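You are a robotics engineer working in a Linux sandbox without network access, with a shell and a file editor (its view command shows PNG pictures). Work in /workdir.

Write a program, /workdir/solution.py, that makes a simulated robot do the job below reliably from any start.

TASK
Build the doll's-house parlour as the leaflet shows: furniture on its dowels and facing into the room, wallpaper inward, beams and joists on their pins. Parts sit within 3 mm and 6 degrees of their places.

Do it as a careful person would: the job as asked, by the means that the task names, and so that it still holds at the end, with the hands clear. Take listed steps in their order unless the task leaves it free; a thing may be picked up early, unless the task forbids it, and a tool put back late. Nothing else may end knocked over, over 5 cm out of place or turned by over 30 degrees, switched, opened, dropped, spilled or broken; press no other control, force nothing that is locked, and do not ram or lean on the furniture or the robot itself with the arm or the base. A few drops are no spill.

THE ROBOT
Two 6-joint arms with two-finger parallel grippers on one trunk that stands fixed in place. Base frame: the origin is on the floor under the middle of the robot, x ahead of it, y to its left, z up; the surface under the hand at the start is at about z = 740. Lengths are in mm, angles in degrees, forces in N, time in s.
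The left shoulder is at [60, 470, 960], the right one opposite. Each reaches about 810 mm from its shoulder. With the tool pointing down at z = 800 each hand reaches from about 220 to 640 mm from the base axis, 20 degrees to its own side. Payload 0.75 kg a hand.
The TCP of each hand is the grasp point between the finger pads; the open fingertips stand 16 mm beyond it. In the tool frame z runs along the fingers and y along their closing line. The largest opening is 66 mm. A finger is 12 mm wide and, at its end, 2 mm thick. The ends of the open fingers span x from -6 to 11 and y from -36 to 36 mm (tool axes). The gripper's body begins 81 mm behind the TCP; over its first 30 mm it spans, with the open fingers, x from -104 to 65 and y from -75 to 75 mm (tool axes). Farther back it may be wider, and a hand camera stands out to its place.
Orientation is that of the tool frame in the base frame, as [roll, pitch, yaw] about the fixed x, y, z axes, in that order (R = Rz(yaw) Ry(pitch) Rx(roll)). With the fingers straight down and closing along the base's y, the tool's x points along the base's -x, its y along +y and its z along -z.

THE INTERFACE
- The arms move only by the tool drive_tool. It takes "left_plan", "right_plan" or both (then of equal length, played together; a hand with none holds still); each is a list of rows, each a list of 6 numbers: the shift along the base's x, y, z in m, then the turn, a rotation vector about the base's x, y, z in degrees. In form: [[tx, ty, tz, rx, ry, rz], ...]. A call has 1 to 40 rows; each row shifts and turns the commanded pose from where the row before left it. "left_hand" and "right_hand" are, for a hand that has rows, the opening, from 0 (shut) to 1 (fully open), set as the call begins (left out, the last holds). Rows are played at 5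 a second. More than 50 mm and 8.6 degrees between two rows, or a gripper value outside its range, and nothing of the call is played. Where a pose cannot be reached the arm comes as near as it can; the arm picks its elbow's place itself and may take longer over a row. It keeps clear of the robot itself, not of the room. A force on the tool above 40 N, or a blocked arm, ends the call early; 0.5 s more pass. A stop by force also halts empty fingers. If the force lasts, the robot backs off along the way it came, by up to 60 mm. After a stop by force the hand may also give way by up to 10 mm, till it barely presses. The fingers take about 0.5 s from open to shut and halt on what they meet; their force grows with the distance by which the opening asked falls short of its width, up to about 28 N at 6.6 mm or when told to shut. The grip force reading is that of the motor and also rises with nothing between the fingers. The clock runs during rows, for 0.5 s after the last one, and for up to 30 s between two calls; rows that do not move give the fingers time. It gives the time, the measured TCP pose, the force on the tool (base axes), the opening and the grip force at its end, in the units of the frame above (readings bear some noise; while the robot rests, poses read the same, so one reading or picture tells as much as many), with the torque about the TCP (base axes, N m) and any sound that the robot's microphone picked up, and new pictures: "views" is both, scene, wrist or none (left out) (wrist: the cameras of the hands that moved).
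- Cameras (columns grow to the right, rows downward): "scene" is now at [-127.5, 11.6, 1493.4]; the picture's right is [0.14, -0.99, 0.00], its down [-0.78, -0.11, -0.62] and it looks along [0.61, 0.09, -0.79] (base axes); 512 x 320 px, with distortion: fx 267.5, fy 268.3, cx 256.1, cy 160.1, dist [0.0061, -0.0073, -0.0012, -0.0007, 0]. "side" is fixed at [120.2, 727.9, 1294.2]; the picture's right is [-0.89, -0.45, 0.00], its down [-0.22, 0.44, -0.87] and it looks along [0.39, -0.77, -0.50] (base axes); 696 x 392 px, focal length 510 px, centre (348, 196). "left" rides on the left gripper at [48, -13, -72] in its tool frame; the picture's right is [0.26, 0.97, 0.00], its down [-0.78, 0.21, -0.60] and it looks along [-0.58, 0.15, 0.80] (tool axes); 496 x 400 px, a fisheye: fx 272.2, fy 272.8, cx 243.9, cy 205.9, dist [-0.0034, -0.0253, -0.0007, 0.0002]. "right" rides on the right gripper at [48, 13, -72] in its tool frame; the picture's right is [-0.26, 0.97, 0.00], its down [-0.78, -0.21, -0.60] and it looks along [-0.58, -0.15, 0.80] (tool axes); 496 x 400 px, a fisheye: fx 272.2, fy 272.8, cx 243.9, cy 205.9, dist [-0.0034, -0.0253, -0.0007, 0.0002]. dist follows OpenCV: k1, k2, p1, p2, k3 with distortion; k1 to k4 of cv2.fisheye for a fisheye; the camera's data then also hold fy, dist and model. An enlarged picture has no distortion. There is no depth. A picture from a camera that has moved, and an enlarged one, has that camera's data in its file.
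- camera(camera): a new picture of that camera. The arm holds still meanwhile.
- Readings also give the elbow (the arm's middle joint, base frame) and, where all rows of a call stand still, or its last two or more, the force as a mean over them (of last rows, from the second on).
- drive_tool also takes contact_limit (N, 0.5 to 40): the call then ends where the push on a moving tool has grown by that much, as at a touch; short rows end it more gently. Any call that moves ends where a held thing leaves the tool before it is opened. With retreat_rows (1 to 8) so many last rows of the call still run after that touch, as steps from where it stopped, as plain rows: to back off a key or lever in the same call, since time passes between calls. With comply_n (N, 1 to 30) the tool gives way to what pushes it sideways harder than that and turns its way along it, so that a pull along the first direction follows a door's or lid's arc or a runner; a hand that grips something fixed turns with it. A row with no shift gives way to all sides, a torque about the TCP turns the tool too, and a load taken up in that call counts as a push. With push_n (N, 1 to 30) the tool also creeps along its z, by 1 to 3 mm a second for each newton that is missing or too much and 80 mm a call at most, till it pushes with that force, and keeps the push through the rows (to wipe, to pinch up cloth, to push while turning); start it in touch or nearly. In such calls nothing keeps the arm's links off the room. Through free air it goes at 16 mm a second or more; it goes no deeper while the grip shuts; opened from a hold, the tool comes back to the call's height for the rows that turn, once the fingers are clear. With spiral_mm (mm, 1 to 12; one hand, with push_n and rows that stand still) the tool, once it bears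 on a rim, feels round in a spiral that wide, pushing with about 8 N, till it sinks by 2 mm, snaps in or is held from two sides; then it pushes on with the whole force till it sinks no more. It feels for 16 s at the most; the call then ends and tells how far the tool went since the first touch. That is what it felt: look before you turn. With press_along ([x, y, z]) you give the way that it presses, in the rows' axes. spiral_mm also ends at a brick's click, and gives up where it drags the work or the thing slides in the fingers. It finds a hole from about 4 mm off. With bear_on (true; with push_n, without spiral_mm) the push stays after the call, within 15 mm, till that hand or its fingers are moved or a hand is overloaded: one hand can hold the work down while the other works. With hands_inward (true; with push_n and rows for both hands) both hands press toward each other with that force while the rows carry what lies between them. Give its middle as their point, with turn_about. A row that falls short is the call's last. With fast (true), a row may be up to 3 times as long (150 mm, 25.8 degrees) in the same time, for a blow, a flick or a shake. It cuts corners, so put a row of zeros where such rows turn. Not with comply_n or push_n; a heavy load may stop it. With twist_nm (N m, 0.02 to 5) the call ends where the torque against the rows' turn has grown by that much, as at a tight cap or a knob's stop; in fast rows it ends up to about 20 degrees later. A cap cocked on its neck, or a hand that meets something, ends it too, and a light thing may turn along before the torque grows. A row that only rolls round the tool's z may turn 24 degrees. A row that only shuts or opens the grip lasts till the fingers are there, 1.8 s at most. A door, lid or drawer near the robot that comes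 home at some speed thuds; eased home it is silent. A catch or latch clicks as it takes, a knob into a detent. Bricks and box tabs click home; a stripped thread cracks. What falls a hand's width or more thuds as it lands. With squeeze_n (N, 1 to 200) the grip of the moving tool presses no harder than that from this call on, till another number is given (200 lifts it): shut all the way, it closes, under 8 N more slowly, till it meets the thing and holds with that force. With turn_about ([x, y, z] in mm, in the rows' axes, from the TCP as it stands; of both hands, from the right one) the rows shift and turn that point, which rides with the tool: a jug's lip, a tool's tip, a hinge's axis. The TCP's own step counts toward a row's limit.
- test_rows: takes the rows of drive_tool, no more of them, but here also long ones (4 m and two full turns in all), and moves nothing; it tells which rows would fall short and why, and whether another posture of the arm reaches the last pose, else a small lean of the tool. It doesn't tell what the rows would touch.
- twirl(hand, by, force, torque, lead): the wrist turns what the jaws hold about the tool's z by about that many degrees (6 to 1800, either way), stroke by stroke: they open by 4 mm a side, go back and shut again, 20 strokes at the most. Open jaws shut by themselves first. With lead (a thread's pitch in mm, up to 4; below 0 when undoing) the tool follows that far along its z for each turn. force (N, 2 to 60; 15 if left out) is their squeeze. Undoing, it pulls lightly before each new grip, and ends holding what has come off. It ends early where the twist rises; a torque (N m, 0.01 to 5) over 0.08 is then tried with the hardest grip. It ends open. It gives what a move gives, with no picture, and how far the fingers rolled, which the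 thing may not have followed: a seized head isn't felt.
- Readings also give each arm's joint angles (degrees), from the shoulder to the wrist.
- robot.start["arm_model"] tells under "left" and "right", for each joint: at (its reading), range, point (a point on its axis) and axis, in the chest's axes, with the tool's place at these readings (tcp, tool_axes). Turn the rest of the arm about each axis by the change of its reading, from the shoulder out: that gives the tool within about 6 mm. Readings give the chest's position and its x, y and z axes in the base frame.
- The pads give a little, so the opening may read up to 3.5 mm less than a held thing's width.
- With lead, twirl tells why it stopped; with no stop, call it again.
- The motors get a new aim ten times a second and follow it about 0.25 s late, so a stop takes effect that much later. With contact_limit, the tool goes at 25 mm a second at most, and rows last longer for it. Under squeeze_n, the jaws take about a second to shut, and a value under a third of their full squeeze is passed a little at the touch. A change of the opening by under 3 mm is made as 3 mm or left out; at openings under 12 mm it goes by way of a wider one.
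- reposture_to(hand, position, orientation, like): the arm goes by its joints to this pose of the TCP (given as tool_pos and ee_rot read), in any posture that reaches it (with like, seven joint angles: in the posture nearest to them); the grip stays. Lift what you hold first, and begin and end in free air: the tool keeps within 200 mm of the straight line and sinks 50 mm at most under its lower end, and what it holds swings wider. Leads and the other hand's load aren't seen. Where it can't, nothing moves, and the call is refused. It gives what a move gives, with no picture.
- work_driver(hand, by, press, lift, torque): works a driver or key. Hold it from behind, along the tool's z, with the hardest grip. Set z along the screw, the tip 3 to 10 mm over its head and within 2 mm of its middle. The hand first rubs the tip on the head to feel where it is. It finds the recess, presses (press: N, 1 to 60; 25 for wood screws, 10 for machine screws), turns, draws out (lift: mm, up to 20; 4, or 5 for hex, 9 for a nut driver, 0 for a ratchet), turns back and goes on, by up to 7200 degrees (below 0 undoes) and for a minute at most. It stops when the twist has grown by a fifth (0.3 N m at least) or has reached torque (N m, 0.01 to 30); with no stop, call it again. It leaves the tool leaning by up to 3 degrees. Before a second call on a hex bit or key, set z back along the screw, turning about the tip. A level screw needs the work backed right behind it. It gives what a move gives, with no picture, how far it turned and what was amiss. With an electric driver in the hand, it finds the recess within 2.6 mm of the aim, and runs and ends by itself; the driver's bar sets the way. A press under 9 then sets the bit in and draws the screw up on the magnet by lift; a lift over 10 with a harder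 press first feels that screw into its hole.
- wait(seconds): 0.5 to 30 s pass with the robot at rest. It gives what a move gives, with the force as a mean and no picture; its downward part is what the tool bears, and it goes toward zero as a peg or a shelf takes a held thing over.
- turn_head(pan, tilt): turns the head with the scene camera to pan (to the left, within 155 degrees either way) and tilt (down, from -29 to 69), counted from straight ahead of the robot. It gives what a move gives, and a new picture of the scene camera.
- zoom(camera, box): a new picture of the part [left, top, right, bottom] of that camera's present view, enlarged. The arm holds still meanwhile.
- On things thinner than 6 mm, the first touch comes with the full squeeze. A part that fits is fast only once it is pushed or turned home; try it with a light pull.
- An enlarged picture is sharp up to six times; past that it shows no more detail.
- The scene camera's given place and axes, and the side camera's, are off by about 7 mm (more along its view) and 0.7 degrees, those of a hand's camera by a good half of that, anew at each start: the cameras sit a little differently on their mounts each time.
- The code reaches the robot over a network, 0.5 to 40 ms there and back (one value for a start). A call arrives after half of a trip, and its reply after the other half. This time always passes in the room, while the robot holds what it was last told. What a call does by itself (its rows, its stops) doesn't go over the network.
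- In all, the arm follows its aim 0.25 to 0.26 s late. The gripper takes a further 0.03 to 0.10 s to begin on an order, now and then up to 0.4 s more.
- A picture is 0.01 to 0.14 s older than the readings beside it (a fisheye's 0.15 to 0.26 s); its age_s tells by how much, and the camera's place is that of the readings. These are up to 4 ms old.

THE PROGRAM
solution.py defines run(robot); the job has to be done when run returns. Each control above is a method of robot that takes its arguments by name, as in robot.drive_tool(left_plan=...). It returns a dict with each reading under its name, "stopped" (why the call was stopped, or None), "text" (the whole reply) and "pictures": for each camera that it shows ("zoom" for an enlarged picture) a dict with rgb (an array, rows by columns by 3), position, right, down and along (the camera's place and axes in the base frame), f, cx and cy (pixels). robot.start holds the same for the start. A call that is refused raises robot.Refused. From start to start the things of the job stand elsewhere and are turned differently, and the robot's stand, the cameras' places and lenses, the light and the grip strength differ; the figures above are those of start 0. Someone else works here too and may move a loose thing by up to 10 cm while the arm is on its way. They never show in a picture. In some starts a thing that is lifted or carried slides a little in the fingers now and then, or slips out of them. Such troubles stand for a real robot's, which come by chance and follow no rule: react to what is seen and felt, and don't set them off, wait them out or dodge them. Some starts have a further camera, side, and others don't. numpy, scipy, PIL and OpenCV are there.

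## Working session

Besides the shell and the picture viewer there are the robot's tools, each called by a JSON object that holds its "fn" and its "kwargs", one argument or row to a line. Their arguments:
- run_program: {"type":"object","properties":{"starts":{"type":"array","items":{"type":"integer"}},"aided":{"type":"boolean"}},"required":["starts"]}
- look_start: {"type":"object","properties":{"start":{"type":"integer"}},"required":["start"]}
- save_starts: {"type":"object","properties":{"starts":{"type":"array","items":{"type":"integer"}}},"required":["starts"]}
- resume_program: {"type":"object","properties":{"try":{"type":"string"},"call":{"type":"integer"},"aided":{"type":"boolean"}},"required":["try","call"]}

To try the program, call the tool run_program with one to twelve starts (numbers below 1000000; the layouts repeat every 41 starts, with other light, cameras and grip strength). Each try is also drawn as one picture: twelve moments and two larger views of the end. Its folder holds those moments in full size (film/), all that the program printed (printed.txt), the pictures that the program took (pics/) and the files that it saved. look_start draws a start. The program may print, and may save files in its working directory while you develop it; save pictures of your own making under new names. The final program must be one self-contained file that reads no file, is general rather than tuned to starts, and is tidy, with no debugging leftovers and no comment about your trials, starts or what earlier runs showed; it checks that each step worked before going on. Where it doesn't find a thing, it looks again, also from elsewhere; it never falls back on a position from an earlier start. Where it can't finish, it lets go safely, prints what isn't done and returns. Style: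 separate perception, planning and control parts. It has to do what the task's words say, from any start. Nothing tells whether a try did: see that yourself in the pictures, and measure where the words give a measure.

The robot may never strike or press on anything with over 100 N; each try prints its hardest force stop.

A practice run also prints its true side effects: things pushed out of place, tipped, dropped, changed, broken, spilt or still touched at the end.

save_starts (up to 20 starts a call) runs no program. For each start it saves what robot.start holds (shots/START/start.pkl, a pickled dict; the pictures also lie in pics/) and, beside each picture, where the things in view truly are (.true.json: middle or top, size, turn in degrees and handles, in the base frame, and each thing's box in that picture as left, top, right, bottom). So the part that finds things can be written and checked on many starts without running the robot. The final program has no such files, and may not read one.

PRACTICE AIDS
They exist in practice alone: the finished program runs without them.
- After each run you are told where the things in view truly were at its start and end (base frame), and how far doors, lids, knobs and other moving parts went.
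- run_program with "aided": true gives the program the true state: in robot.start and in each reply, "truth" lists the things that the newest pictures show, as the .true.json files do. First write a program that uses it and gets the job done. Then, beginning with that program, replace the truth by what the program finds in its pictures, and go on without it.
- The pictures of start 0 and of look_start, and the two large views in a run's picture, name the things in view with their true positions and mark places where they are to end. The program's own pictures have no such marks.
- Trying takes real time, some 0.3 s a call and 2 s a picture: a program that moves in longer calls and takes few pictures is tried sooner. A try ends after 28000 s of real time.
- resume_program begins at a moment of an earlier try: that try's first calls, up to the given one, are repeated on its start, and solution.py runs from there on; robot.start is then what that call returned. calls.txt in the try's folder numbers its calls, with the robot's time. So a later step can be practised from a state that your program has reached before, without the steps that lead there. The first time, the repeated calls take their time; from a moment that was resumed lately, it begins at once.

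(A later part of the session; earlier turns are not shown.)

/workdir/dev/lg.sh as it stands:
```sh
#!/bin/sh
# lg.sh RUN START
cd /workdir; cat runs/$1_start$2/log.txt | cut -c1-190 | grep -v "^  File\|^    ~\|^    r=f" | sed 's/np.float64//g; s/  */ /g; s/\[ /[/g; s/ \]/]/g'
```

{"fn": "run_program", "kwargs": {
  "starts": [55,48,50,47,49,66,53,57],
  "aided": true
}}

```text
start 55: the program ran to its end; ended at 1295 s after 703 calls; force stops 0; side effects: none; picture: runs/031_start55/film.png
truly, at the start (base frame, mm): model fireplace middle [376.0, -150.0, 776.0], turned 25.0 degrees; model dresser middle [415.0, -257.0, 789.0], turned 38.0 degrees; model longcase clock middle [468.0, -332.0, 792.0], turned -90.0 degrees; round model table middle [401.0, -51.0, 766.0], turned -78.0 degrees; model armchair middle [440.0, -422.0, 757.0], turned -93.0 degrees; slotted corner post middle [415.0, 370.0, 819.0], turned -90.0 degrees; slotted corner post middle [415.0, 318.0, 819.0], turned -90.0 degrees; slotted corner post middle [415.0, 266.0, 819.0], turned -90.0 degrees; slotted corner post middle [415.0, 214.0, 819.0], turned -90.0 degrees; long wall panel middle [656.0, 292.0, 804.0], turned -90.0 degrees; window wall panel middle [587.0, 292.0, 804.0], turned -90.0 degrees; door wall panel middle [513.0, 292.0, 804.0], turned -90.0 degrees; long ceiling beam middle [662.0, -255.0, 767.0], turned -90.0 degrees; pale ceiling joist middle [566.0, -256.0, 762.0], turned -90.0 degrees; long ceiling beam middle [612.0, -324.0, 766.0], turned -88.0 degrees; pale ceiling joist middle [523.0, -255.0, 762.0], turned -90.0 degrees
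truly, at the end (base frame, mm): model fireplace middle [605.0, 22.0, 794.0], turned -89.0 degrees; model dresser middle [604.0, 83.0, 807.0], turned -89.0 degrees; model longcase clock middle [607.0, -41.0, 810.0], turned -89.0 degrees; round model table middle [534.0, 53.0, 784.0], turned 49.0 degrees; model armchair middle [539.0, -21.0, 790.0], turned -124.0 degrees; slotted corner post middle [490.0, -80.0, 823.0], turned -89.0 degrees; slotted corner post middle [486.0, 120.0, 823.0], turned 90.0 degrees; slotted corner post middle [620.0, -77.0, 823.0], turned 3.0 degrees; slotted corner post middle [616.0, 123.0, 823.0], turned -89.0 degrees; long wall panel middle [617.0, 22.0, 822.0], turned -89.0 degrees; window wall panel middle [551.0, 121.0, 822.0], turned 2.0 degrees; door wall panel middle [555.0, -79.0, 822.0], turned -179.0 degrees; long ceiling beam middle [660.0, -251.0, 767.0], turned -89.0 degrees; pale ceiling joist middle [564.0, -254.0, 762.0], turned -89.0 degrees; long ceiling beam middle [611.0, -322.0, 766.0], turned -86.0 degrees; pale ceiling joist middle [521.0, -254.0, 762.0], turned -89.0 degrees
At the long wall: the long wall does not go in
At the door wall: the door wall lies otherwise than was thought
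At the dresser: no way to bring a dresser to its place
At the dresser: no way to bring a dresser to its place
At the dresser: no way to bring a dresser to its place
At the dresser: no way to bring a dresser to its place
At the dresser: no way to bring a dresser to its place
At the dresser: no way to bring a dresser to its place
At the dresser: no way to bring a dresser to its place
['dresser', 'table', 'armchair', 'beam', 'beam', 'joist', 'joist'] c703 cpu 291 wall 1866

start 48: the program ran to its end; ended at 1057 s after 529 calls; force stops 0; side effects: none; picture: runs/031_start48/film.png
truly, at the start (base frame, mm): model fireplace middle [436.0, -138.0, 776.0], turned -27.0 degrees; model dresser middle [477.0, -465.0, 779.0], turned 113.0 degrees; model longcase clock middle [518.0, -382.0, 792.0], turned -90.0 degrees; round model table middle [442.0, -33.0, 766.0], turned 109.0 degrees; model armchair middle [622.0, -420.0, 772.0], turned -112.0 degrees; slotted corner post middle [465.0, 320.0, 819.0], turned -90.0 degrees; slotted corner post middle [465.0, 268.0, 819.0], turned -90.0 degrees; slotted corner post middle [465.0, 216.0, 819.0], turned -90.0 degrees; slotted corner post middle [465.0, 164.0, 819.0], turned -90.0 degrees; long wall panel middle [706.0, 242.0, 804.0], turned -90.0 degrees; window wall panel middle [637.0, 242.0, 804.0], turned -90.0 degrees; door wall panel middle [563.0, 242.0, 804.0], turned -90.0 degrees; long ceiling beam middle [712.0, -305.0, 767.0], turned -90.0 degrees; pale ceiling joist middle [616.0, -306.0, 762.0], turned -90.0 degrees; long ceiling beam middle [664.0, -305.0, 767.0], turned -90.0 degrees; pale ceiling joist middle [573.0, -305.0, 762.0], turned -90.0 degrees
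truly, at the end (base frame, mm): model fireplace middle [641.0, -19.0, 794.0], turned -86.0 degrees; model dresser middle [637.0, 42.0, 807.0], turned -87.0 degrees; model longcase clock middle [646.0, -82.0, 810.0], turned -87.0 degrees; round model table middle [569.0, 8.0, 784.0], turned 107.0 degrees; model armchair middle [577.0, -65.0, 790.0], turned -121.0 degrees; slotted corner post middle [660.0, -118.0, 823.0], turned -176.0 degrees; slotted corner post middle [530.0, -126.0, 823.0], turned 93.0 degrees; slotted corner post middle [518.0, 74.0, 823.0], turned -177.0 degrees; slotted corner post middle [648.0, 81.0, 823.0], turned -87.0 degrees; long wall panel middle [564.0, 242.0, 804.0], turned -90.0 degrees; window wall panel middle [603.0, 251.0, 804.0], turned -87.0 degrees; door wall panel middle [527.0, 247.0, 804.0], turned -87.0 degrees; long ceiling beam middle [706.0, -291.0, 767.0], turned -87.0 degrees; pale ceiling joist middle [610.0, -297.0, 762.0], turned -87.0 degrees; long ceiling beam middle [658.0, -294.0, 767.0], turned -87.0 degrees; pale ceiling joist middle [568.0, -299.0, 762.0], turned -87.0 degrees
At the long wall: the long wall lies otherwise than was thought
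At the fireplace: no way to bring a fireplace to its place
At the fireplace: no way to bring a fireplace to its place
At the fireplace: no way to bring a fireplace to its place
At the fireplace: no way to bring a fireplace to its place
At the fireplace: no way to bring a fireplace to its place
At the fireplace: no way to bring a fireplace to its place
At the fireplace: no way to bring a fireplace to its place
['fireplace', 'dresser', 'clock', 'table', 'armchair', 'post', 'post', 'post', 'long wall', 'window wall', 'door wall', 'beam', 'beam', 'joist', 'joist'] c529 cpu 316 wall 1551

start 50: the program ran to its end; ended at 2183 s after 774 calls; force stops 0; side effects: none; picture: runs/031_start50/film.png
truly, at the start (base frame, mm): model fireplace middle [447.0, -24.0, 776.0], turned 117.0 degrees; model dresser middle [566.0, -363.0, 789.0], turned 154.0 degrees; model longcase clock middle [518.0, -332.0, 792.0], turned -90.0 degrees; round model table middle [461.0, -95.0, 766.0], turned -173.0 degrees; model armchair middle [551.0, -412.0, 762.0], turned 169.0 degrees; slotted corner post middle [465.0, 370.0, 819.0], turned -90.0 degrees; slotted corner post middle [465.0, 318.0, 819.0], turned -90.0 degrees; slotted corner post middle [465.0, 266.0, 819.0], turned -90.0 degrees; slotted corner post middle [465.0, 214.0, 819.0], turned -90.0 degrees; long wall panel middle [706.0, 292.0, 804.0], turned -90.0 degrees; window wall panel middle [637.0, 292.0, 804.0], turned -90.0 degrees; door wall panel middle [563.0, 292.0, 804.0], turned -90.0 degrees; long ceiling beam middle [712.0, -255.0, 767.0], turned -90.0 degrees; pale ceiling joist middle [616.0, -256.0, 762.0], turned -90.0 degrees; long ceiling beam middle [664.0, -255.0, 767.0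], turned -90.0 degrees; pale ceiling joist middle [573.0, -255.0, 762.0], turned -90.0 degrees
truly, at the end (base frame, mm): model fireplace middle [662.0, 27.0, 794.0], turned -91.0 degrees; model dresser middle [663.0, 88.0, 807.0], turned -91.0 degrees; model longcase clock middle [662.0, -36.0, 810.0], turned -92.0 degrees; round model table middle [593.0, 60.0, 784.0], turned -113.0 degrees; model armchair middle [596.0, -14.0, 790.0], turned -125.0 degrees; slotted corner post middle [477.0, -69.0, 768.0], turned 179.0 degrees; slotted corner post middle [547.0, 129.0, 823.0], turned 89.0 degrees; slotted corner post middle [674.0, -73.0, 823.0], turned 89.0 degrees; slotted corner post middle [677.0, 127.0, 823.0], turned -91.0 degrees; long wall panel middle [466.0, 341.0, 766.0], turned -101.0 degrees; window wall panel middle [640.0, 300.0, 804.0], turned -90.0 degrees; door wall panel middle [566.0, 324.0, 804.0], turned -90.0 degrees; long ceiling beam middle [712.0, -246.0, 767.0], turned -90.0 degrees; pale ceiling joist middle [616.0, -247.0, 762.0], turned -90.0 degrees; long ceiling beam middle [664.0, -246.0, 767.0], turned -90.0 degrees; pale ceiling joist middle [574.0, -246.0, 762.0], turned -90.0 degrees
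At the post: the post has shifted in the fingers
At the long wall: the long wall lies otherwise than was thought
At the armchair: the armchair has been moved
At the dresser: no way to bring a dresser to its place
At the dresser: no way to bring a dresser to its place
At the dresser: no way to bring a dresser to its place
At the dresser: no way to bring a dresser to its place
At the dresser: the post has been moved
At the dresser: the post has been moved
At the dresser: the dresser has been moved
['dresser', 'table', 'armchair', 'post', 'post', 'post', 'long wall', 'window wall', 'door wall', 'beam', 'beam', 'joist', 'joist'] c774 cpu 903 wall 2882

start 47: the program ran to its end; ended at 1342 s after 734 calls; force stops 0; side effects: none; picture: runs/031_start47/film.png
truly, at the start (base frame, mm): model fireplace middle [413.0, -266.0, 776.0], turned -144.0 degrees; model dresser middle [392.0, -396.0, 789.0], turned -20.0 degrees; model longcase clock middle [468.0, -432.0, 792.0], turned -90.0 degrees; round model table middle [378.0, -194.0, 766.0], turned -168.0 degrees; model armchair middle [397.0, -447.0, 772.0], turned 104.0 degrees; slotted corner post middle [415.0, 270.0, 819.0], turned -90.0 degrees; slotted corner post middle [415.0, 218.0, 819.0], turned -90.0 degrees; slotted corner post middle [415.0, 166.0, 819.0], turned -90.0 degrees; slotted corner post middle [415.0, 114.0, 819.0], turned -90.0 degrees; long wall panel middle [656.0, 192.0, 804.0], turned -90.0 degrees; window wall panel middle [587.0, 192.0, 804.0], turned -90.0 degrees; door wall panel middle [513.0, 192.0, 804.0], turned -90.0 degrees; long ceiling beam middle [662.0, -355.0, 767.0], turned -90.0 degrees; pale ceiling joist middle [566.0, -356.0, 762.0],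 turned -90.0 degrees; long ceiling beam middle [614.0, -355.0, 767.0], turned -90.0 degrees; pale ceiling joist middle [524.0, -355.0, 762.0], turned -90.0 degrees
truly, at the end (base frame, mm): model fireplace middle [610.0, -79.0, 794.0], turned -90.0 degrees; model dresser middle [610.0, -19.0, 807.0], turned -90.0 degrees; model longcase clock middle [611.0, -142.0, 810.0], turned -89.0 degrees; round model table middle [540.0, -48.0, 784.0], turned 155.0 degrees; model armchair middle [544.0, -122.0, 790.0], turned -124.0 degrees; slotted corner post middle [493.0, -180.0, 823.0], turned -179.0 degrees; slotted corner post middle [492.0, 20.0, 823.0], turned 91.0 degrees; slotted corner post middle [624.0, -180.0, 823.0], turned -90.0 degrees; slotted corner post middle [623.0, 21.0, 823.0], turned -90.0 degrees; long wall panel middle [622.0, -79.0, 822.0], turned -90.0 degrees; window wall panel middle [558.0, 20.0, 822.0], turned 0.0 degrees; door wall panel middle [559.0, -180.0, 822.0], turned -180.0 degrees; long ceiling beam middle [623.0, -79.0, 888.0], turned -90.0 degrees; pale ceiling joist middle [558.0, -115.0, 892.0], turned -180.0 degrees; long ceiling beam middle [493.0, -80.0, 887.0], turned -90.0 degrees; pale ceiling joist middle [558.0, -44.0, 892.0], turned -180.0 degrees
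At the long wall: the fingers missed the long wall
[] c734 cpu 291 wall 1960

start 49: the program ran to its end; ended at 2625 s after 943 calls; force stops 0; side effects: rb right is still touched; picture: runs/031_start49/film.png
truly, at the start (base frame, mm): model fireplace middle [309.0, -52.0, 776.0], turned -136.0 degrees; model dresser middle [304.0, -440.0, 763.0], turned -88.0 degrees; model longcase clock middle [368.0, -332.0, 792.0], turned -90.0 degrees; round model table middle [283.0, -196.0, 766.0], turned 46.0 degrees; model armchair middle [369.0, -410.0, 762.0], turned 131.0 degrees; slotted corner post middle [315.0, 370.0, 819.0], turned -90.0 degrees; slotted corner post middle [315.0, 318.0, 819.0], turned -90.0 degrees; slotted corner post middle [315.0, 266.0, 819.0], turned -90.0 degrees; slotted corner post middle [315.0, 214.0, 819.0], turned -90.0 degrees; long wall panel middle [556.0, 292.0, 804.0], turned -90.0 degrees; window wall panel middle [487.0, 292.0, 804.0], turned -90.0 degrees; door wall panel middle [413.0, 292.0, 804.0], turned -90.0 degrees; long ceiling beam middle [562.0, -255.0, 767.0], turned -90.0 degrees; pale ceiling joist middle [466.0, -256.0, 762.0], turned -90.0 degrees; long ceiling beam middle [514.0, -255.0, 767.0], turned -90.0 degrees; pale ceiling joist middle [424.0, -255.0, 762.0], turned -90.0 degrees
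truly, at the end (base frame, mm): model fireplace middle [538.0, 25.0, 794.0], turned -86.0 degrees; model dresser middle [534.0, 85.0, 807.0], turned -86.0 degrees; model longcase clock middle [544.0, -38.0, 810.0], turned -86.0 degrees; round model table middle [466.0, 52.0, 784.0], turned 161.0 degrees; model armchair middle [485.0, -24.0, 794.0], turned -102.0 degrees; slotted corner post middle [415.0, 116.0, 823.0], turned -86.0 degrees; slotted corner post middle [384.0, -57.0, 771.0], turned 94.0 degrees; slotted corner post middle [558.0, -74.0, 823.0], turned 94.0 degrees; slotted corner post middle [545.0, 125.0, 823.0], turned 94.0 degrees; long wall panel middle [551.0, 26.0, 822.0], turned -86.0 degrees; window wall panel middle [480.0, 120.0, 822.0], turned 4.0 degrees; door wall panel middle [364.0, -479.0, 1027.0], turned 3.0 degrees; long ceiling beam middle [602.0, -249.0, 767.0], turned -87.0 degrees; pale ceiling joist middle [506.0, -254.0, 762.0], turned -87.0 degrees; long ceiling beam middle [554.0, -251.0, 767.0], turned -87.0 degrees; pale ceiling joist middle [464.0, -256.0, 762.0], turned -87.0 degrees
At the clock: the clock is not where it was
At the door wall: the door wall does not go in
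At the fireplace: no way to bring a fireplace to its place
At the fireplace: no way to bring a fireplace to its place
At the fireplace: no way to bring a fireplace to its place
At the fireplace: no way to bring a fireplace to its place
At the fireplace: no way to bring a fireplace to its place
At the fireplace: no way to bring a fireplace to its place
At the fireplace: no way to bring a fireplace to its place
['fireplace', 'dresser', 'clock', 'table', 'armchair', 'post', 'long wall', 'door wall', 'beam', 'beam', 'joist', 'joist'] c943 cpu 1313 wall 3870

start 66: the program ran to its end; ended at 1237 s after 591 calls; force stops 0; side effects: none; picture: runs/031_start66/film.png
truly, at the start (base frame, mm): model fireplace middle [417.0, -100.0, 776.0], turned -110.0 degrees; model dresser middle [382.0, -537.0, 749.0], turned 174.0 degrees; model longcase clock middle [468.0, -432.0, 792.0], turned -90.0 degrees; round model table middle [435.0, -266.0, 766.0], turned 34.0 degrees; model armchair middle [501.0, -495.0, 768.0], turned 52.0 degrees; slotted corner post middle [415.0, 270.0, 819.0], turned -90.0 degrees; slotted corner post middle [415.0, 218.0, 819.0], turned -90.0 degrees; slotted corner post middle [415.0, 166.0, 819.0], turned -90.0 degrees; slotted corner post middle [415.0, 114.0, 819.0], turned -90.0 degrees; long wall panel middle [656.0, 192.0, 804.0], turned -90.0 degrees; window wall panel middle [587.0, 192.0, 804.0], turned -90.0 degrees; door wall panel middle [513.0, 192.0, 804.0], turned -90.0 degrees; long ceiling beam middle [662.0, -355.0, 767.0], turned -90.0 degrees; pale ceiling joist middle [566.0, -356.0, 762.0], turned -90.0 degrees; long ceiling beam middle [614.0, -355.0, 767.0], turned -90.0 degrees; pale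 ceiling joist middle [524.0, -355.0, 762.0], turned -90.0 degrees
truly, at the end (base frame, mm): model fireplace middle [581.0, -79.0, 777.0], turned -96.0 degrees; model dresser middle [671.0, -19.0, 767.0], turned -90.0 degrees; model longcase clock middle [675.0, -143.0, 763.0], turned -89.0 degrees; round model table middle [541.0, -48.0, 784.0], turned 7.0 degrees; model armchair middle [545.0, -122.0, 790.0], turned -125.0 degrees; slotted corner post middle [494.0, -180.0, 823.0], turned 180.0 degrees; slotted corner post middle [494.0, 20.0, 823.0], turned 180.0 degrees; slotted corner post middle [624.0, -180.0, 823.0], turned -90.0 degrees; slotted corner post middle [732.0, 63.0, 749.0], turned -117.0 degrees; long wall panel middle [403.0, -221.0, 753.0], turned -62.0 degrees; window wall panel middle [588.0, 192.0, 804.0], turned -90.0 degrees; door wall panel middle [512.0, 192.0, 804.0], turned -90.0 degrees; long ceiling beam middle [662.0, -355.0, 767.0], turned -90.0 degrees; pale ceiling joist middle [566.0, -356.0, 762.0], turned -90.0 degrees; long ceiling beam middle [614.0, -355.0, 767.0], turned -90.0 degrees; pale ceiling joist middle [524.0, -355.0, 762.0], turned -90.0 degrees
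At the long wall: the long wall does not show in the right hand
At the fireplace: no way to bring a fireplace to its place
At the fireplace: no way to bring a fireplace to its place
At the fireplace: no way to bring a fireplace to its place
At the fireplace: no way to bring a fireplace to its place
At the fireplace: no way to bring a fireplace to its place
At the fireplace: no way to bring a fireplace to its place
At the fireplace: no way to bring a fireplace to its place
['fireplace', 'clock', 'post', 'long wall', 'window wall', 'door wall', 'beam', 'beam', 'joist', 'joist'] c591 cpu 407 wall 1840

start 53: the program ran to its end; ended at 1352 s after 744 calls; force stops 0; side effects: none; picture: runs/031_start53/film.png
truly, at the start (base frame, mm): model fireplace middle [434.0, -155.0, 776.0], turned 19.0 degrees; model dresser middle [479.0, -277.0, 789.0], turned 21.0 degrees; model longcase clock middle [468.0, -332.0, 792.0], turned -90.0 degrees; round model table middle [405.0, -94.0, 766.0], turned -110.0 degrees; model armchair middle [385.0, -401.0, 767.0], turned -72.0 degrees; slotted corner post middle [415.0, 370.0, 819.0], turned -90.0 degrees; slotted corner post middle [415.0, 318.0, 819.0], turned -90.0 degrees; slotted corner post middle [415.0, 266.0, 819.0], turned -90.0 degrees; slotted corner post middle [415.0, 214.0, 819.0], turned -90.0 degrees; long wall panel middle [656.0, 292.0, 804.0], turned -90.0 degrees; window wall panel middle [587.0, 292.0, 804.0], turned -90.0 degrees; door wall panel middle [513.0, 292.0, 804.0], turned -90.0 degrees; long ceiling beam middle [662.0, -255.0, 767.0], turned -90.0 degrees; pale ceiling joist middle [566.0, -256.0, 762.0], turned -90.0 degrees; long ceiling beam middle [614.0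, -255.0, 767.0], turned -90.0 degrees; pale ceiling joist middle [523.0, -255.0, 762.0], turned -90.0 degrees
truly, at the end (base frame, mm): model fireplace middle [609.0, 21.0, 794.0], turned -89.0 degrees; model dresser middle [609.0, 82.0, 807.0], turned -89.0 degrees; model longcase clock middle [612.0, -42.0, 810.0], turned -90.0 degrees; round model table middle [539.0, 53.0, 784.0], turned 121.0 degrees; model armchair middle [544.0, -22.0, 790.0], turned -125.0 degrees; slotted corner post middle [493.0, -80.0, 823.0], turned -89.0 degrees; slotted corner post middle [491.0, 120.0, 823.0], turned 90.0 degrees; slotted corner post middle [623.0, -79.0, 823.0], turned 91.0 degrees; slotted corner post middle [622.0, 121.0, 823.0], turned -89.0 degrees; long wall panel middle [622.0, 21.0, 822.0], turned -90.0 degrees; window wall panel middle [557.0, 120.0, 822.0], turned 1.0 degrees; door wall panel middle [559.0, -79.0, 822.0], turned -180.0 degrees; long ceiling beam middle [623.0, 21.0, 888.0], turned 91.0 degrees; pale ceiling joist middle [558.0, 56.0, 893.0], turned 0.0 degrees; long ceiling beam middle [493.0, 20.0, 887.0], turned -89.0 degrees; pale ceiling joist middle [558.0, -16.0, 893.0], turned -180.0 degrees
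At the table: stopped in row 13 (left hand): the held thing left the tool; the commanded pose is now the measured one
[] c744 cpu 304 wall 1946

start 57: the program ran to its end; ended at 1329 s after 705 calls; force stops 0; side effects: none; picture: runs/031_start57/film.png
truly, at the start (base frame, mm): model fireplace middle [382.0, -37.0, 776.0], turned 141.0 degrees; model dresser middle [520.0, -458.0, 779.0], turned -58.0 degrees; model longcase clock middle [468.0, -382.0, 792.0], turned -90.0 degrees; round model table middle [373.0, -193.0, 766.0], turned 145.0 degrees; model armchair middle [421.0, -410.0, 772.0], turned -118.0 degrees; slotted corner post middle [415.0, 320.0, 819.0], turned -90.0 degrees; slotted corner post middle [415.0, 268.0, 819.0], turned -90.0 degrees; slotted corner post middle [415.0, 216.0, 819.0], turned -90.0 degrees; slotted corner post middle [415.0, 164.0, 819.0], turned -90.0 degrees; long wall panel middle [656.0, 242.0, 804.0], turned -90.0 degrees; window wall panel middle [587.0, 242.0, 804.0], turned -90.0 degrees; door wall panel middle [513.0, 242.0, 804.0], turned -90.0 degrees; long ceiling beam middle [662.0, -305.0, 767.0], turned -90.0 degrees; pale ceiling joist middle [566.0, -306.0, 762.0], turned -90.0 degrees; long ceiling beam middle [614.0, -305.0, 767.0], turned -90.0 degrees; pale ceiling joist middle [524.0, -305.0, 762.0], turned -90.0 degrees
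truly, at the end (base frame, mm): model fireplace middle [610.0, -29.0, 794.0], turned -90.0 degrees; model dresser middle [610.0, 32.0, 807.0], turned -90.0 degrees; model longcase clock middle [611.0, -92.0, 810.0], turned -90.0 degrees; round model table middle [540.0, 3.0, 784.0], turned 65.0 degrees; model armchair middle [544.0, -71.0, 790.0], turned -125.0 degrees; slotted corner post middle [493.0, -129.0, 823.0], turned -180.0 degrees; slotted corner post middle [492.0, 71.0, 823.0], turned 90.0 degrees; slotted corner post middle [624.0, -129.0, 823.0], turned 90.0 degrees; slotted corner post middle [623.0, 71.0, 823.0], turned -90.0 degrees; long wall panel middle [622.0, -28.0, 822.0], turned -90.0 degrees; window wall panel middle [558.0, 71.0, 822.0], turned 0.0 degrees; door wall panel middle [559.0, -129.0, 822.0], turned -180.0 degrees; long ceiling beam middle [623.0, -29.0, 888.0], turned -90.0 degrees; pale ceiling joist middle [559.0, -65.0, 893.0], turned -180.0 degrees; long ceiling beam middle [493.0, -29.0, 887.0], turned -90.0 degrees; pale ceiling joist middle [558.0, 7.0, 893.0], turned -180.0 degrees
[] c705 cpu 299 wall 1914
```

```bash
cd /workdir; dev/lg.sh 031 55 | awk '/PART long wall/{f=1} f' | head -150 | cut -c1-170
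```

```text
PART long wall c398 cpu 147 wall 949
 plan long wall 21.6 ['l w4 at[-87 0 54] tilt2 az174 skew10', 'r w4 at[87 0 97] tilt80 az90'] 12.7s
 look l [-1.41 1.81 -1.03 0.35 0.47 -0.21] sd [0.4 0.51 0.43 0.11 0.09 0.08]
 travel l err [-1.23 -1.15 0.01 0.12 0.41 0.09] q [9. 54. 44. -1. 75. 97.] t 698 c402
 look l [1.86 -0.47 0.88 -0.04 -0.34 -0.04] sd [0.3 0.4 0.37 0.11 0.1 0.08]
 fit#117 long wall free d [-1.1 0.1 -0. -0.1 0.8 -0.2] ('sh 0.82 b545', [72, 148]) at [94.9 272.4 0.1] lean 2.5 yaw -89.9 ERR [0.6 0.3 -0.1] tilt 3/2 yaw -90/-90
 glide l by [2.4 1.9 -20.8] err [0.6 0.3 -0.6 0. -0.1 0.] F [1. -0. -1.] op 20.9
 look l [0.28 -0.72 0.71 0.06 0. -0.1] sd [0.34 0.35 0.48 0.11 0.12 0.09]
 fit#118 long wall free d [0.7 0.3 -0. -0.1 0.4 -0.5] ('sh 0.47 b21', [34]) at [95.6 272.7 0.] lean 2.9 yaw -90.4 ERR [1.6 0.7 -0.2] tilt 3/2 yaw -90/-90
 rec3 long wall faint
 glide l by [2.8 0.9 -14.3] err [-0.1 0.6 1.7 0. 0.1 -0.1] F [-6. 0. -0.] op 20.9
 look l [0.39 -0.18 0.21 0.03 -0.03 -0.02] sd [0.35 0.33 0.48 0.12 0.12 0.1]
 fit#119 long wall free d [0.1 1. 0. 0.1 0.2 0.2] ('sh 0.50 b19', [39]) at [95.7 273.7 0.1] lean 3.1 yaw -90.2 ERR [1.9 1.7 -0.2] tilt 3/2 yaw -90/-90
 rec4 long wall BAD faint
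 open l 0 -> 3.5 grip 26.6 F [-6. 1. 0.]
 open l 0 -> 3.5 grip 26.0 F [-5. 1. 1.]
 closed left 4.0 3.5 c407
 glide l by [-18.7 0.2 36.5] err [-1.4 -3.5 -1.7 -0.2 0.2 -0.] F [-2. -0. -2.] op 3.2
 look l [-0.84 -1.69 -0.16 0.04 0.2 -0.5] sd [0.43 0.42 0.58 0.11 0.11 0.09]
 fit#120 long wall held d [4.3 6.8 -14.9 8.8 -1.6 2.1] ('sh 0.83 b495', [64, 147]) at [84.9 275.3 20.2] lean 11.6 yaw -88.8 ERR [-0.9 -1.9 -2.2] tilt 12/12 yaw -89/-88
 rec5 long wall BAD 
 SLIDE long wall tool axes [2.84 0.58 2.5 1.42 -8.98 -1.12] down [-0. 0.11 0.99] c409
 plan long wall 16.0 ['l w4 at[-90 1 58] tilt6 az-2', 'r w4 at[87 0 97] tilt80 az90'] 7.4s
 travel l err [-1.95 0.94 -1.1 -0.06 0.28 0.46] q [28. 16. 115. 44. 38. 91.] t 722 c410
 travel r err [-0.66 0.1 -0.02 -0.15 0.17 0.3] q [38. 32. 76. 62. 56. 86.] t 726 c411
 look r [4.08 -0.5 -1.93 -0.12 0.01 -0.73] sd [0.55 0.5 0.47 0.07 0.1 0.06]
 look l [0.72 0.52 -1.26 0.26 -0.32 -0.54] sd [0.5 0.37 0.51 0.09 0.11 0.09]
 fit#121 long wall held d [-0.3 -0.3 4.1 1.2 1.5 -1.4] ('sh 0.78 b661', [50, 153, 93]) at [-143.4 61.3 98.5] lean 21.2 yaw -82.5 ERR [4.1 -0.8 3.7] tilt 21/22 yaw -82/-82
 rec6 long wall BAD 
 SLIDE long wall tool axes [4.01 -2.87 -5.2 -1.9 -1.33 0.53] down [-0.52 0.03 0.85] c413
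 glide r by [-5.4 13.5 -7.4] err [0.1 -1.1 -0.2 -0.2 0.1 -0.] F [1. 1. -0.] op 18.0
 look r [0.09 -0.04 -0.69 -0.03 0.02 0.04] sd [0.52 0.47 0.44 0.07 0.09 0.05]
 fit#122 long wall held d [2.1 0.6 -1. 0.4 -0.1 -0.4] ('sh 0.84 b321', [113]) at [-140.7 61.5 98.2] lean 20.9 yaw -83.0 ERR [5.7 -0.8 2.5] tilt 21/22 yaw -83/-82
 rec7 long wall BAD 
 glide r by [0. 12.5 -7.] err [0.4 -1.4 -0.9 0. 0.1 -0.1] F [1. -1. 0.] op 18.0
 look r [0.9 -0.08 -0.06 0.01 -0.04 -0.14] sd [0.5 0.46 0.43 0.07 0.09 0.06]
 fit#123 long wall held d [0.2 0. -0.4 -0.1 0. -0.] ('sh 0.81 b307', [119]) at [-140.4 61.5 98.] lean 20.9 yaw -83.0 ERR [6. -0.8 2.2] tilt 21/22 yaw -83/-82
 rec8 long wall BAD 
 open r 0 -> 2.9 grip 26.5 F [0. 0. 0.]
 open r 0 -> 2.9 grip 26.0 F [0. 0. -0.]
 closed right 4.0 2.9 c417
 open l 14.0 -> 13.9 grip 0.1 F [-1. 1. -1.]
 glide l by [-4.5 23. 38.4] err [1.6 -0.8 0.8 -0.2 -0.1 -0.1] F [-0. -0. 0.] op 13.9
 look r [0.26 0.1 -0.13 0. -0.03 -0.03] sd [0.5 0.47 0.44 0.06 0.09 0.07]
 look l [3.62 0.65 -0.24 0.07 -0.01 -0.18] sd [0.41 0.37 0.36 0.08 0.09 0.06]
 fit#124 long wall held d [0.2 -0.3 -1.5 -0.7 -0.2 0.2] ('sh 0.84 b681', [48, 162, 76]) at [-138.9 61.5 96.6] lean 21.7 yaw -83.1 ERR [6.3 -0.1 0.5] tilt 22/22 yaw -83/-8
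 rec9 long wall BAD 
 plan long wall 11.6 ['r w4 at[90 0 97] tilt59 az96'] 12.3s
 fit long wall [65. 0. 18.] c422
 look r [1.48 -0.68 -1. -0.18 -0.22 -0.26] sd [0.69 0.81 0.81 0.07 0.15 0.09]
 travel r err [0.16 1.18 -3.97 0. 0.09 -0.13] q [19. 63. 32. 83. 70. 86.] t 754 c424
 look r [0.75 -0.29 1.23 0.11 -0.08 -0.13] sd [0.64 0.79 0.78 0.07 0.14 0.09]
 fit#125 long wall held d [0.8 -0.6 -0.3 -0.1 -0.4 -0.2] ('sh 0.72 b215', [56, 146]) at [67.2 0.5 138.1] lean 0.4 yaw -90.5 ERR [7.1 -2.5 -0.1] tilt 0/0 yaw -90/-90
 rec10 long wall BAD 
 travel l err [-1.61 1.74 0.24 -0.16 0.27 0.14] q [29. 36. 49. 23. 64. 79.] t 758 c426
 look r [-0.13 0.24 -0.11 0. -0.03 0.] sd [0.63 0.78 0.75 0.07 0.14 0.08]
 look l [2.32 -0.17 -0.42 0.14 -0.31 -0.32] sd [0.53 0.49 0.34 0.07 0.08 0.05]
 fit#126 long wall held d [-1.5 0.6 -0.3 0.1 0.2 0.1] ('sh 0.72 b500', [56, 136, 146]) at [65.4 1. 137.6] lean 0.1 yaw -90.4 ERR [5.6 -2.1 -0.6] tilt 0/0 yaw -90/-90
 rec11 long wall BAD 
 glide r by [0.4 -0.8 -4.4] err [-1.3 -0. -3.4 0. 0.2 0.] F [8. 2. -1.] op 2.9
 look r [0.47 -0.26 1.14 0.08 -0.08 -0.09] sd [0.62 0.77 0.74 0.07 0.13 0.08]
 look l [0.68 -0.06 -0.11 0.01 0.07 -0.09] sd [0.51 0.46 0.3 0.06 0.07 0.05]
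 fit#127 long wall held d [0.3 -0.4 -0.5 -0.2 -0. -0.2] ('sh 0.83 b803', [55, 175, 150]) at [64.4 -0.5 130.5] lean 0.1 yaw -90.2 ERR [5.7 -1.4 0.3] tilt 0/0 yaw -90/-90
 rec12 long wall BAD 
 glide r by [0.9 0.3 1.3] err [-0.4 0. 3.4 0.1 -0.1 -0.1] F [-1. -0. 0.] op 2.9
 glide r by [0.4 -0. -9.4] err [-0.1 -0.5 -8.8 -0.6 1. -0.1] F [-4. -1. -2.] op 2.9
 ENGAGE long wall True [-1.46 -1.55 98.14 -0.63 0.96 -0.13] e40 p0 c434
 glide r by [1.4 0.5 -15.] err [-2.8 2.7 6.2 0.3 -0.2 0.6] F [0. -0. 0.] op 3.2 skew-4
 look r [0.48 -0.48 -0.63 -0.04 0.04 -0.12] sd [0.6 0.75 0.73 0.07 0.13 0.08]
 look l [0.53 0.01 -0.06 0. 0.09 -0.04] sd [0.5 0.44 0.28 0.06 0.07 0.05]
 fit#128 long wall held d [4. 0.9 1.2 0.6 0.1 -2.5] ('sh 0.85 b821', [47, 172, 158]) at [67.8 3.6 109.4] lean 0.9 yaw -92.0 ERR [5. -2.2 0.2] tilt 1/1 yaw -92/-91
 rec13 long wall BAD 
 CIRCLE (0.8, 3) from [0.98 3.58 1.] to [-3.41 1.63 0.13]
 glide r by [2. -1.8 -14.2] err [-1.7 2.7 4.1 0.4 0. 0.7] F [-4. -0. -0.] op 3.2 skew-6
 glide r by [1.5 -2.7 -13.4] err [-1.7 1.3 5.5 0.3 -0. 0.4] F [-9. -2. 1.] op 3.5 skew-7
 look r [1.42 -1.11 -0.63 -0.01 0.02 -0.3] sd [0.58 0.72 0.71 0.07 0.12 0.08]
 look l [0.29 -0.03 -0.04 -0. 0.05 -0.03] sd [0.49 0.42 0.27 0.06 0.07 0.05]
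 fit#129 long wall held d [1. 4.5 3.9 2.4 0.4 -0.9] ('sh 0.86 b829', [43, 169, 147]) at [67.4 5.3 94.5] lean 2.7 yaw -90.8 ERR [6. -2.2 -0.7] tilt 3/3 yaw -91/-90
 rec14 long wall BAD 
 CIRCLE (0.8, 3) from [0.58 5.27 1.] to [-5.19 2.71 -3.73]
 glide r by [3.1 -3. -14.3] err [-1.7 1.2 1.1 0.3 0.6 0.3] F [-3. -2. -0.] op 3.2 skew-8
 glide r by [1.7 -1.2 -13.4] err [1. 0.1 4.6 0.4 0. 0.1] F [4. 0. 0.] op 3.5 skew-8
 look r [-0.22 -0.25 0.08 0.04 -0.02 0.02] sd [0.55 0.64 0.65 0.07 0.11 0.07]
 look l [0.12 0.1 0.07 -0.02 0.02 -0.01] sd [0.48 0.42 0.27 0.06 0.07 0.05]
 fit#130 long wall held d [2.8 12.9 13.7 8.3 -0.8 -0.7] ('sh 0.85 b841', [47, 174, 142]) at [70.2 13.4 82.6] lean 8.8 yaw -90.5 ERR [5.7 -1.8 -0.3] tilt 9/9 yaw -91/-90
 rec15 long wall BAD 
 SLIDE long wall tool axes [-0.59 0.47 -0.07 -0.91 8.28 -1.12] down [-0.98 -0.03 0.2] c450
 CIRCLE (0.8, 3) from [3.41 13.39 1.] to [-4.71 0.35 -6.5]
 LOWER long wall False [-2.91 0.35 57.09 -0.51 0.53 0.63] c451
 glide r by [0. -0. 4.] err [-0.1 0.2 -2. -0. 0.4 -0.] F [8. 2. -0.] op 3.2 skew-8
 glide r by [0.5 -0.2 22.] err [0.3 -0.1 1.5 -0.1 0.4 -0.1] F [-2. 0. -0.] op 2.9 skew-5
 glide r by [0.3 0.1 18.5] err [-12.6 -3.4 6.8 0.3 -0.5 -0.] F [-0. 1. 0.] op 2.9
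 glide r by [12.6 3.4 13.2] err [-15.8 -5.7 -0.1 -0.1 -0.2 -0.] F [3. 1. -0.] op 2.9
 glide r by [16.7 4.5 -6.9] err [-11.9 -4.3 -2. 0.1 -0. 0.1] F [0. 1. -0.] op 2.9
 look r [0.83 -0.94 0.42 -0.02 -0.24 -0.21] sd [0.64 0.71 0.74 0.08 0.12 0.08]
 look l [0.11 0.06 0.02 -0.01 0.02 -0.] sd [0.47 0.41 0.27 0.06 0.07 0.05]
 fit#131 long wall held d [-9.6 7. 6.7 4.8 1.2 4.] ('sh 0.84 b914', [65, 176, 166]) at [44.9 1.8 138.2] lean 4.9 yaw -86.1 ERR [6.2 -1.8 -0.2] tilt 5/5 yaw -86/-86
 rec16 long wall BAD 
 SLIDE long wall tool axes [-1.39 -1.06 -0.05 4.15 4.8 -0.6] down [-0.94 0.02 0.34] c458
 glide r by [11.7 5.8 2.4] err [-4.5 -1.1 1.3 0.1 -0.2 0.2] F [-1. -0. -0.] op 2.9
 glide r by [4.5 1.1 -1.3] err [-3.8 -1.8 -0.6 0. 0.2 -0.2] F [-0. -0. 0.] op 2.9
 glide r by [3.8 1.8 0.6] err [-3.8 -1.9 -2.2 -0.1 0.3 -0.1] F [0. 0. -0.] op 2.9
 glide r by [3.8 1.9 -3.8] err [-4.7 0.1 1.5 0.2 -0.2 0.4] F [-3. -0. 1.] op 2.9
 CIRCLE (0.8, 3) from [-5.08 0.47 1.85] to [-3.64 2.1 2.64]
 CIRCLE (3, 5.5) from [-3.64 2.1 2.64] to [-1.59 -3.89 4.99]
 ENGAGE long wall False [-1.59 -3.89 112.99 -0.19 -0.66 -0.03] e40 p0 c464
 glide r by [0. -0. 20.] err [-3.7 -1.4 0.3 -0. -0. 0.1] F [-0. 0. -0.] op 2.9
 glide r by [6.5 4.9 -18.6] err [-5.2 -1.5 -4.6 -0.1 0.1 0.3] F [-1. -0. -1.] op 2.9
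 look r [1.29 -1.12 -0.63 -0.01 -0.11 -0.33] sd [0.61 0.58 0.69 0.07 0.11 0.07]
 look l [0.13 -0.14 -0.06 0.01 0.02 -0.01] sd [0.46 0.4 0.26 0.06 0.07 0.05]
 fit#132 long wall held d [-0.1 -0. 0.1 -0. 0. -0.] ('sh 0.84 b876', [62, 175, 157]) at [61. -2.8 127.8] lean 0.2 yaw -90.1 ERR [6.3 -1.7 -1.4] tilt 0/0 yaw -90/-89
 rec17 long wall BAD 
 glide r by [4. 2.5 4.] err [-4.8 -2. -0.6 -0.2 0.2 -0.1] F [0. 0. -0.] op 2.9
 glide r by [4.8 2. 0.6] err [-5.3 -1.5 -4.9 0.1 0.6 -0.] F [4. 1. 1.] op 2.9
 glide r by [5.3 1.5 4.9] err [-5. -1.8 8.7 0.2 -0.8 -0.] F [-2. 0. 0.] op 2.9
 glide r by [5. 1.8 -14.7] err [-3.7 -1. 1.1 0.1 -0. -0.] F [-1. 1. 1.] op 2.9
 CIRCLE (0.8, 3) from [-3.64 -0.86 1.27] to [-3.84 -1.56 1.24]
 CIRCLE (3, 5.5) from [-3.84 -1.56 1.24] to [-3.41 -1.81 4.77]
 ENGAGE long wall False [-3.41 -1.81 112.77 -0.06 -0.67 0.29] e40 p0 c474
 glide r by [0. 0. 20.] err [-4.4 -1.5 9.3 0.3 -0.8 0.1] F [-1. -0. 0.] op 2.9
 glide r by [8.5 3.3 -27.2] err [-3.9 -2. 4.3 0.1 -0.7 -0.] F [1. 0. -1.] op 2.9
 look r [-0.63 -0.6 -0.77 -0.06 0.07 0.01] sd [0.62 0.59 0.7 0.07 0.12 0.07]
 look l [0.08 -0.12 -0.06 0.01 0.01 -0.02] sd [0.46 0.39 0.25 0.06 0.07 0.05]
 fit#133 long wall held d [0.3 0.3 1. 0.2 -0.1 0.] ('sh 0.84 b856', [66, 172, 151]) at [61.8 -2.2 137.7] lean 0.8 yaw -90.0 ERR [5.4 -2.5 -0.5] tilt 1/1 yaw -90/-89
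 rec18 long wall BAD 
 glide r by [4.4 2.7 -5.2] err [-6. -2.2 -0.1 -0.2 0.3 0.1] F [-0. -0. -2.] op 2.9
 glide r by [6. 2.2 0.1] err [-5.4 -2. -1.9 -0.1 0.1 0.] F [-2. -1. -1.] op 2.9
 glide r by [5.4 2. 1.9] err [-5.7 -2. -4.5 -0.1 -0.1 0.1] F [6. 2. -2.] op 2.9
 glide r by [5.7 2. -1.5] err [-4.5 -2. -4.3 -0.3 0.1 0.1] F [-1. -1. -0.] op 2.9
 ENGAGE long wall True [-4.85 -2.58 103.16 -0.32 0.09 0.12] e40 p0 c482
 glide r by [5.8 2. -14.5] err [-0.9 2.4 11.1 0.4 -1. 0.6] F [5. 2. 1.] op 3.2 skew-4
 look r [1.44 -1.19 -0.02 0.02 0.17 -0.34] sd [0.56 0.54 0.65 0.07 0.11 0.07]
 fit#134 long wall held d [6.2 1.1 0.2 0.3 -1.1 -2.2] ('sh 0.85 b896', [59, 176, 153]) at [74.6 3.1 119.2] lean 2.1 yaw -92.0 ERR [5. -2.5 -0.1] tilt 2/2 yaw -92/-91
 rec19 long wall BAD 
 CIRCLE (0.8, 3) from [8.89 3.07 1.] to [-0.24 -0.2 -2.55]
 glide r by [1. -0.3 -14.5] err [0.5 1.2 4.1 0.3 -0.5 0.4] F [8. 2. -0.] op 3.2 skew-5
 glide r by [-0.7 -1.2 -13.5] err [-0.8 3.4 10. 0.5 -0.8 0.4] F [4. 1. 0.] op 3.2 skew-7
 look r [0.99 -0.54 0.16 0.02 -0.09 -0.12] sd [0.53 0.53 0.61 0.07 0.1 0.07]
 fit#135 long wall held d [4.4 6.6 6.6 4.2 -0.6 -2.] ('sh 0.85 b878', [45, 171, 159]) at [72.6 10.2 109.8] lean 4.9 yaw -91.7 ERR [5.3 -2.1 -0.7] tilt 5/5 yaw -92/-91
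 rec20 long wall BAD 
 SLIDE long wall tool axes [-0.45 0.2 -0.04 -2.08 4.2 0.12] down [-0.91 -0.04 0.42] c492
 CIRCLE (0.8, 3) from [5.8 10.24 1.] to [3.13 3.04 19.94]
 glide r by [-0.5 -1.8 -12.7] err [-14.2 -4.9 4.6 0.5 -0.6 -0.1] F [4. 1. 0.] op 2.9 skew-2
 look r [-0.28 -1.05 -0.69 -0.07 0.03 -0.03] sd [0.56 0.52 0.61 0.07 0.1 0.06]
 fit#136 long wall held d [-5.4 4.3 5. 2.9 0.6 2.5] ('sh 0.82 b883', [58, 170, 163]) at [47.7 -0.8 124.4] lean 3.4 yaw -87.6 ERR [5. -2. 0.1] tilt 3/3 yaw -88/-87
 rec21 long wall BAD 
 CIRCLE (0.8, 3) from [-17.3 -0.79 1.] to [-12.93 -5.47 -2.24]
 LOWER long wall False [-12.93 -5.47 103.18 -0.25 0.08 0.15] c498
PRINT At the long wall: the long wall does not go in
RECOVER c498
```

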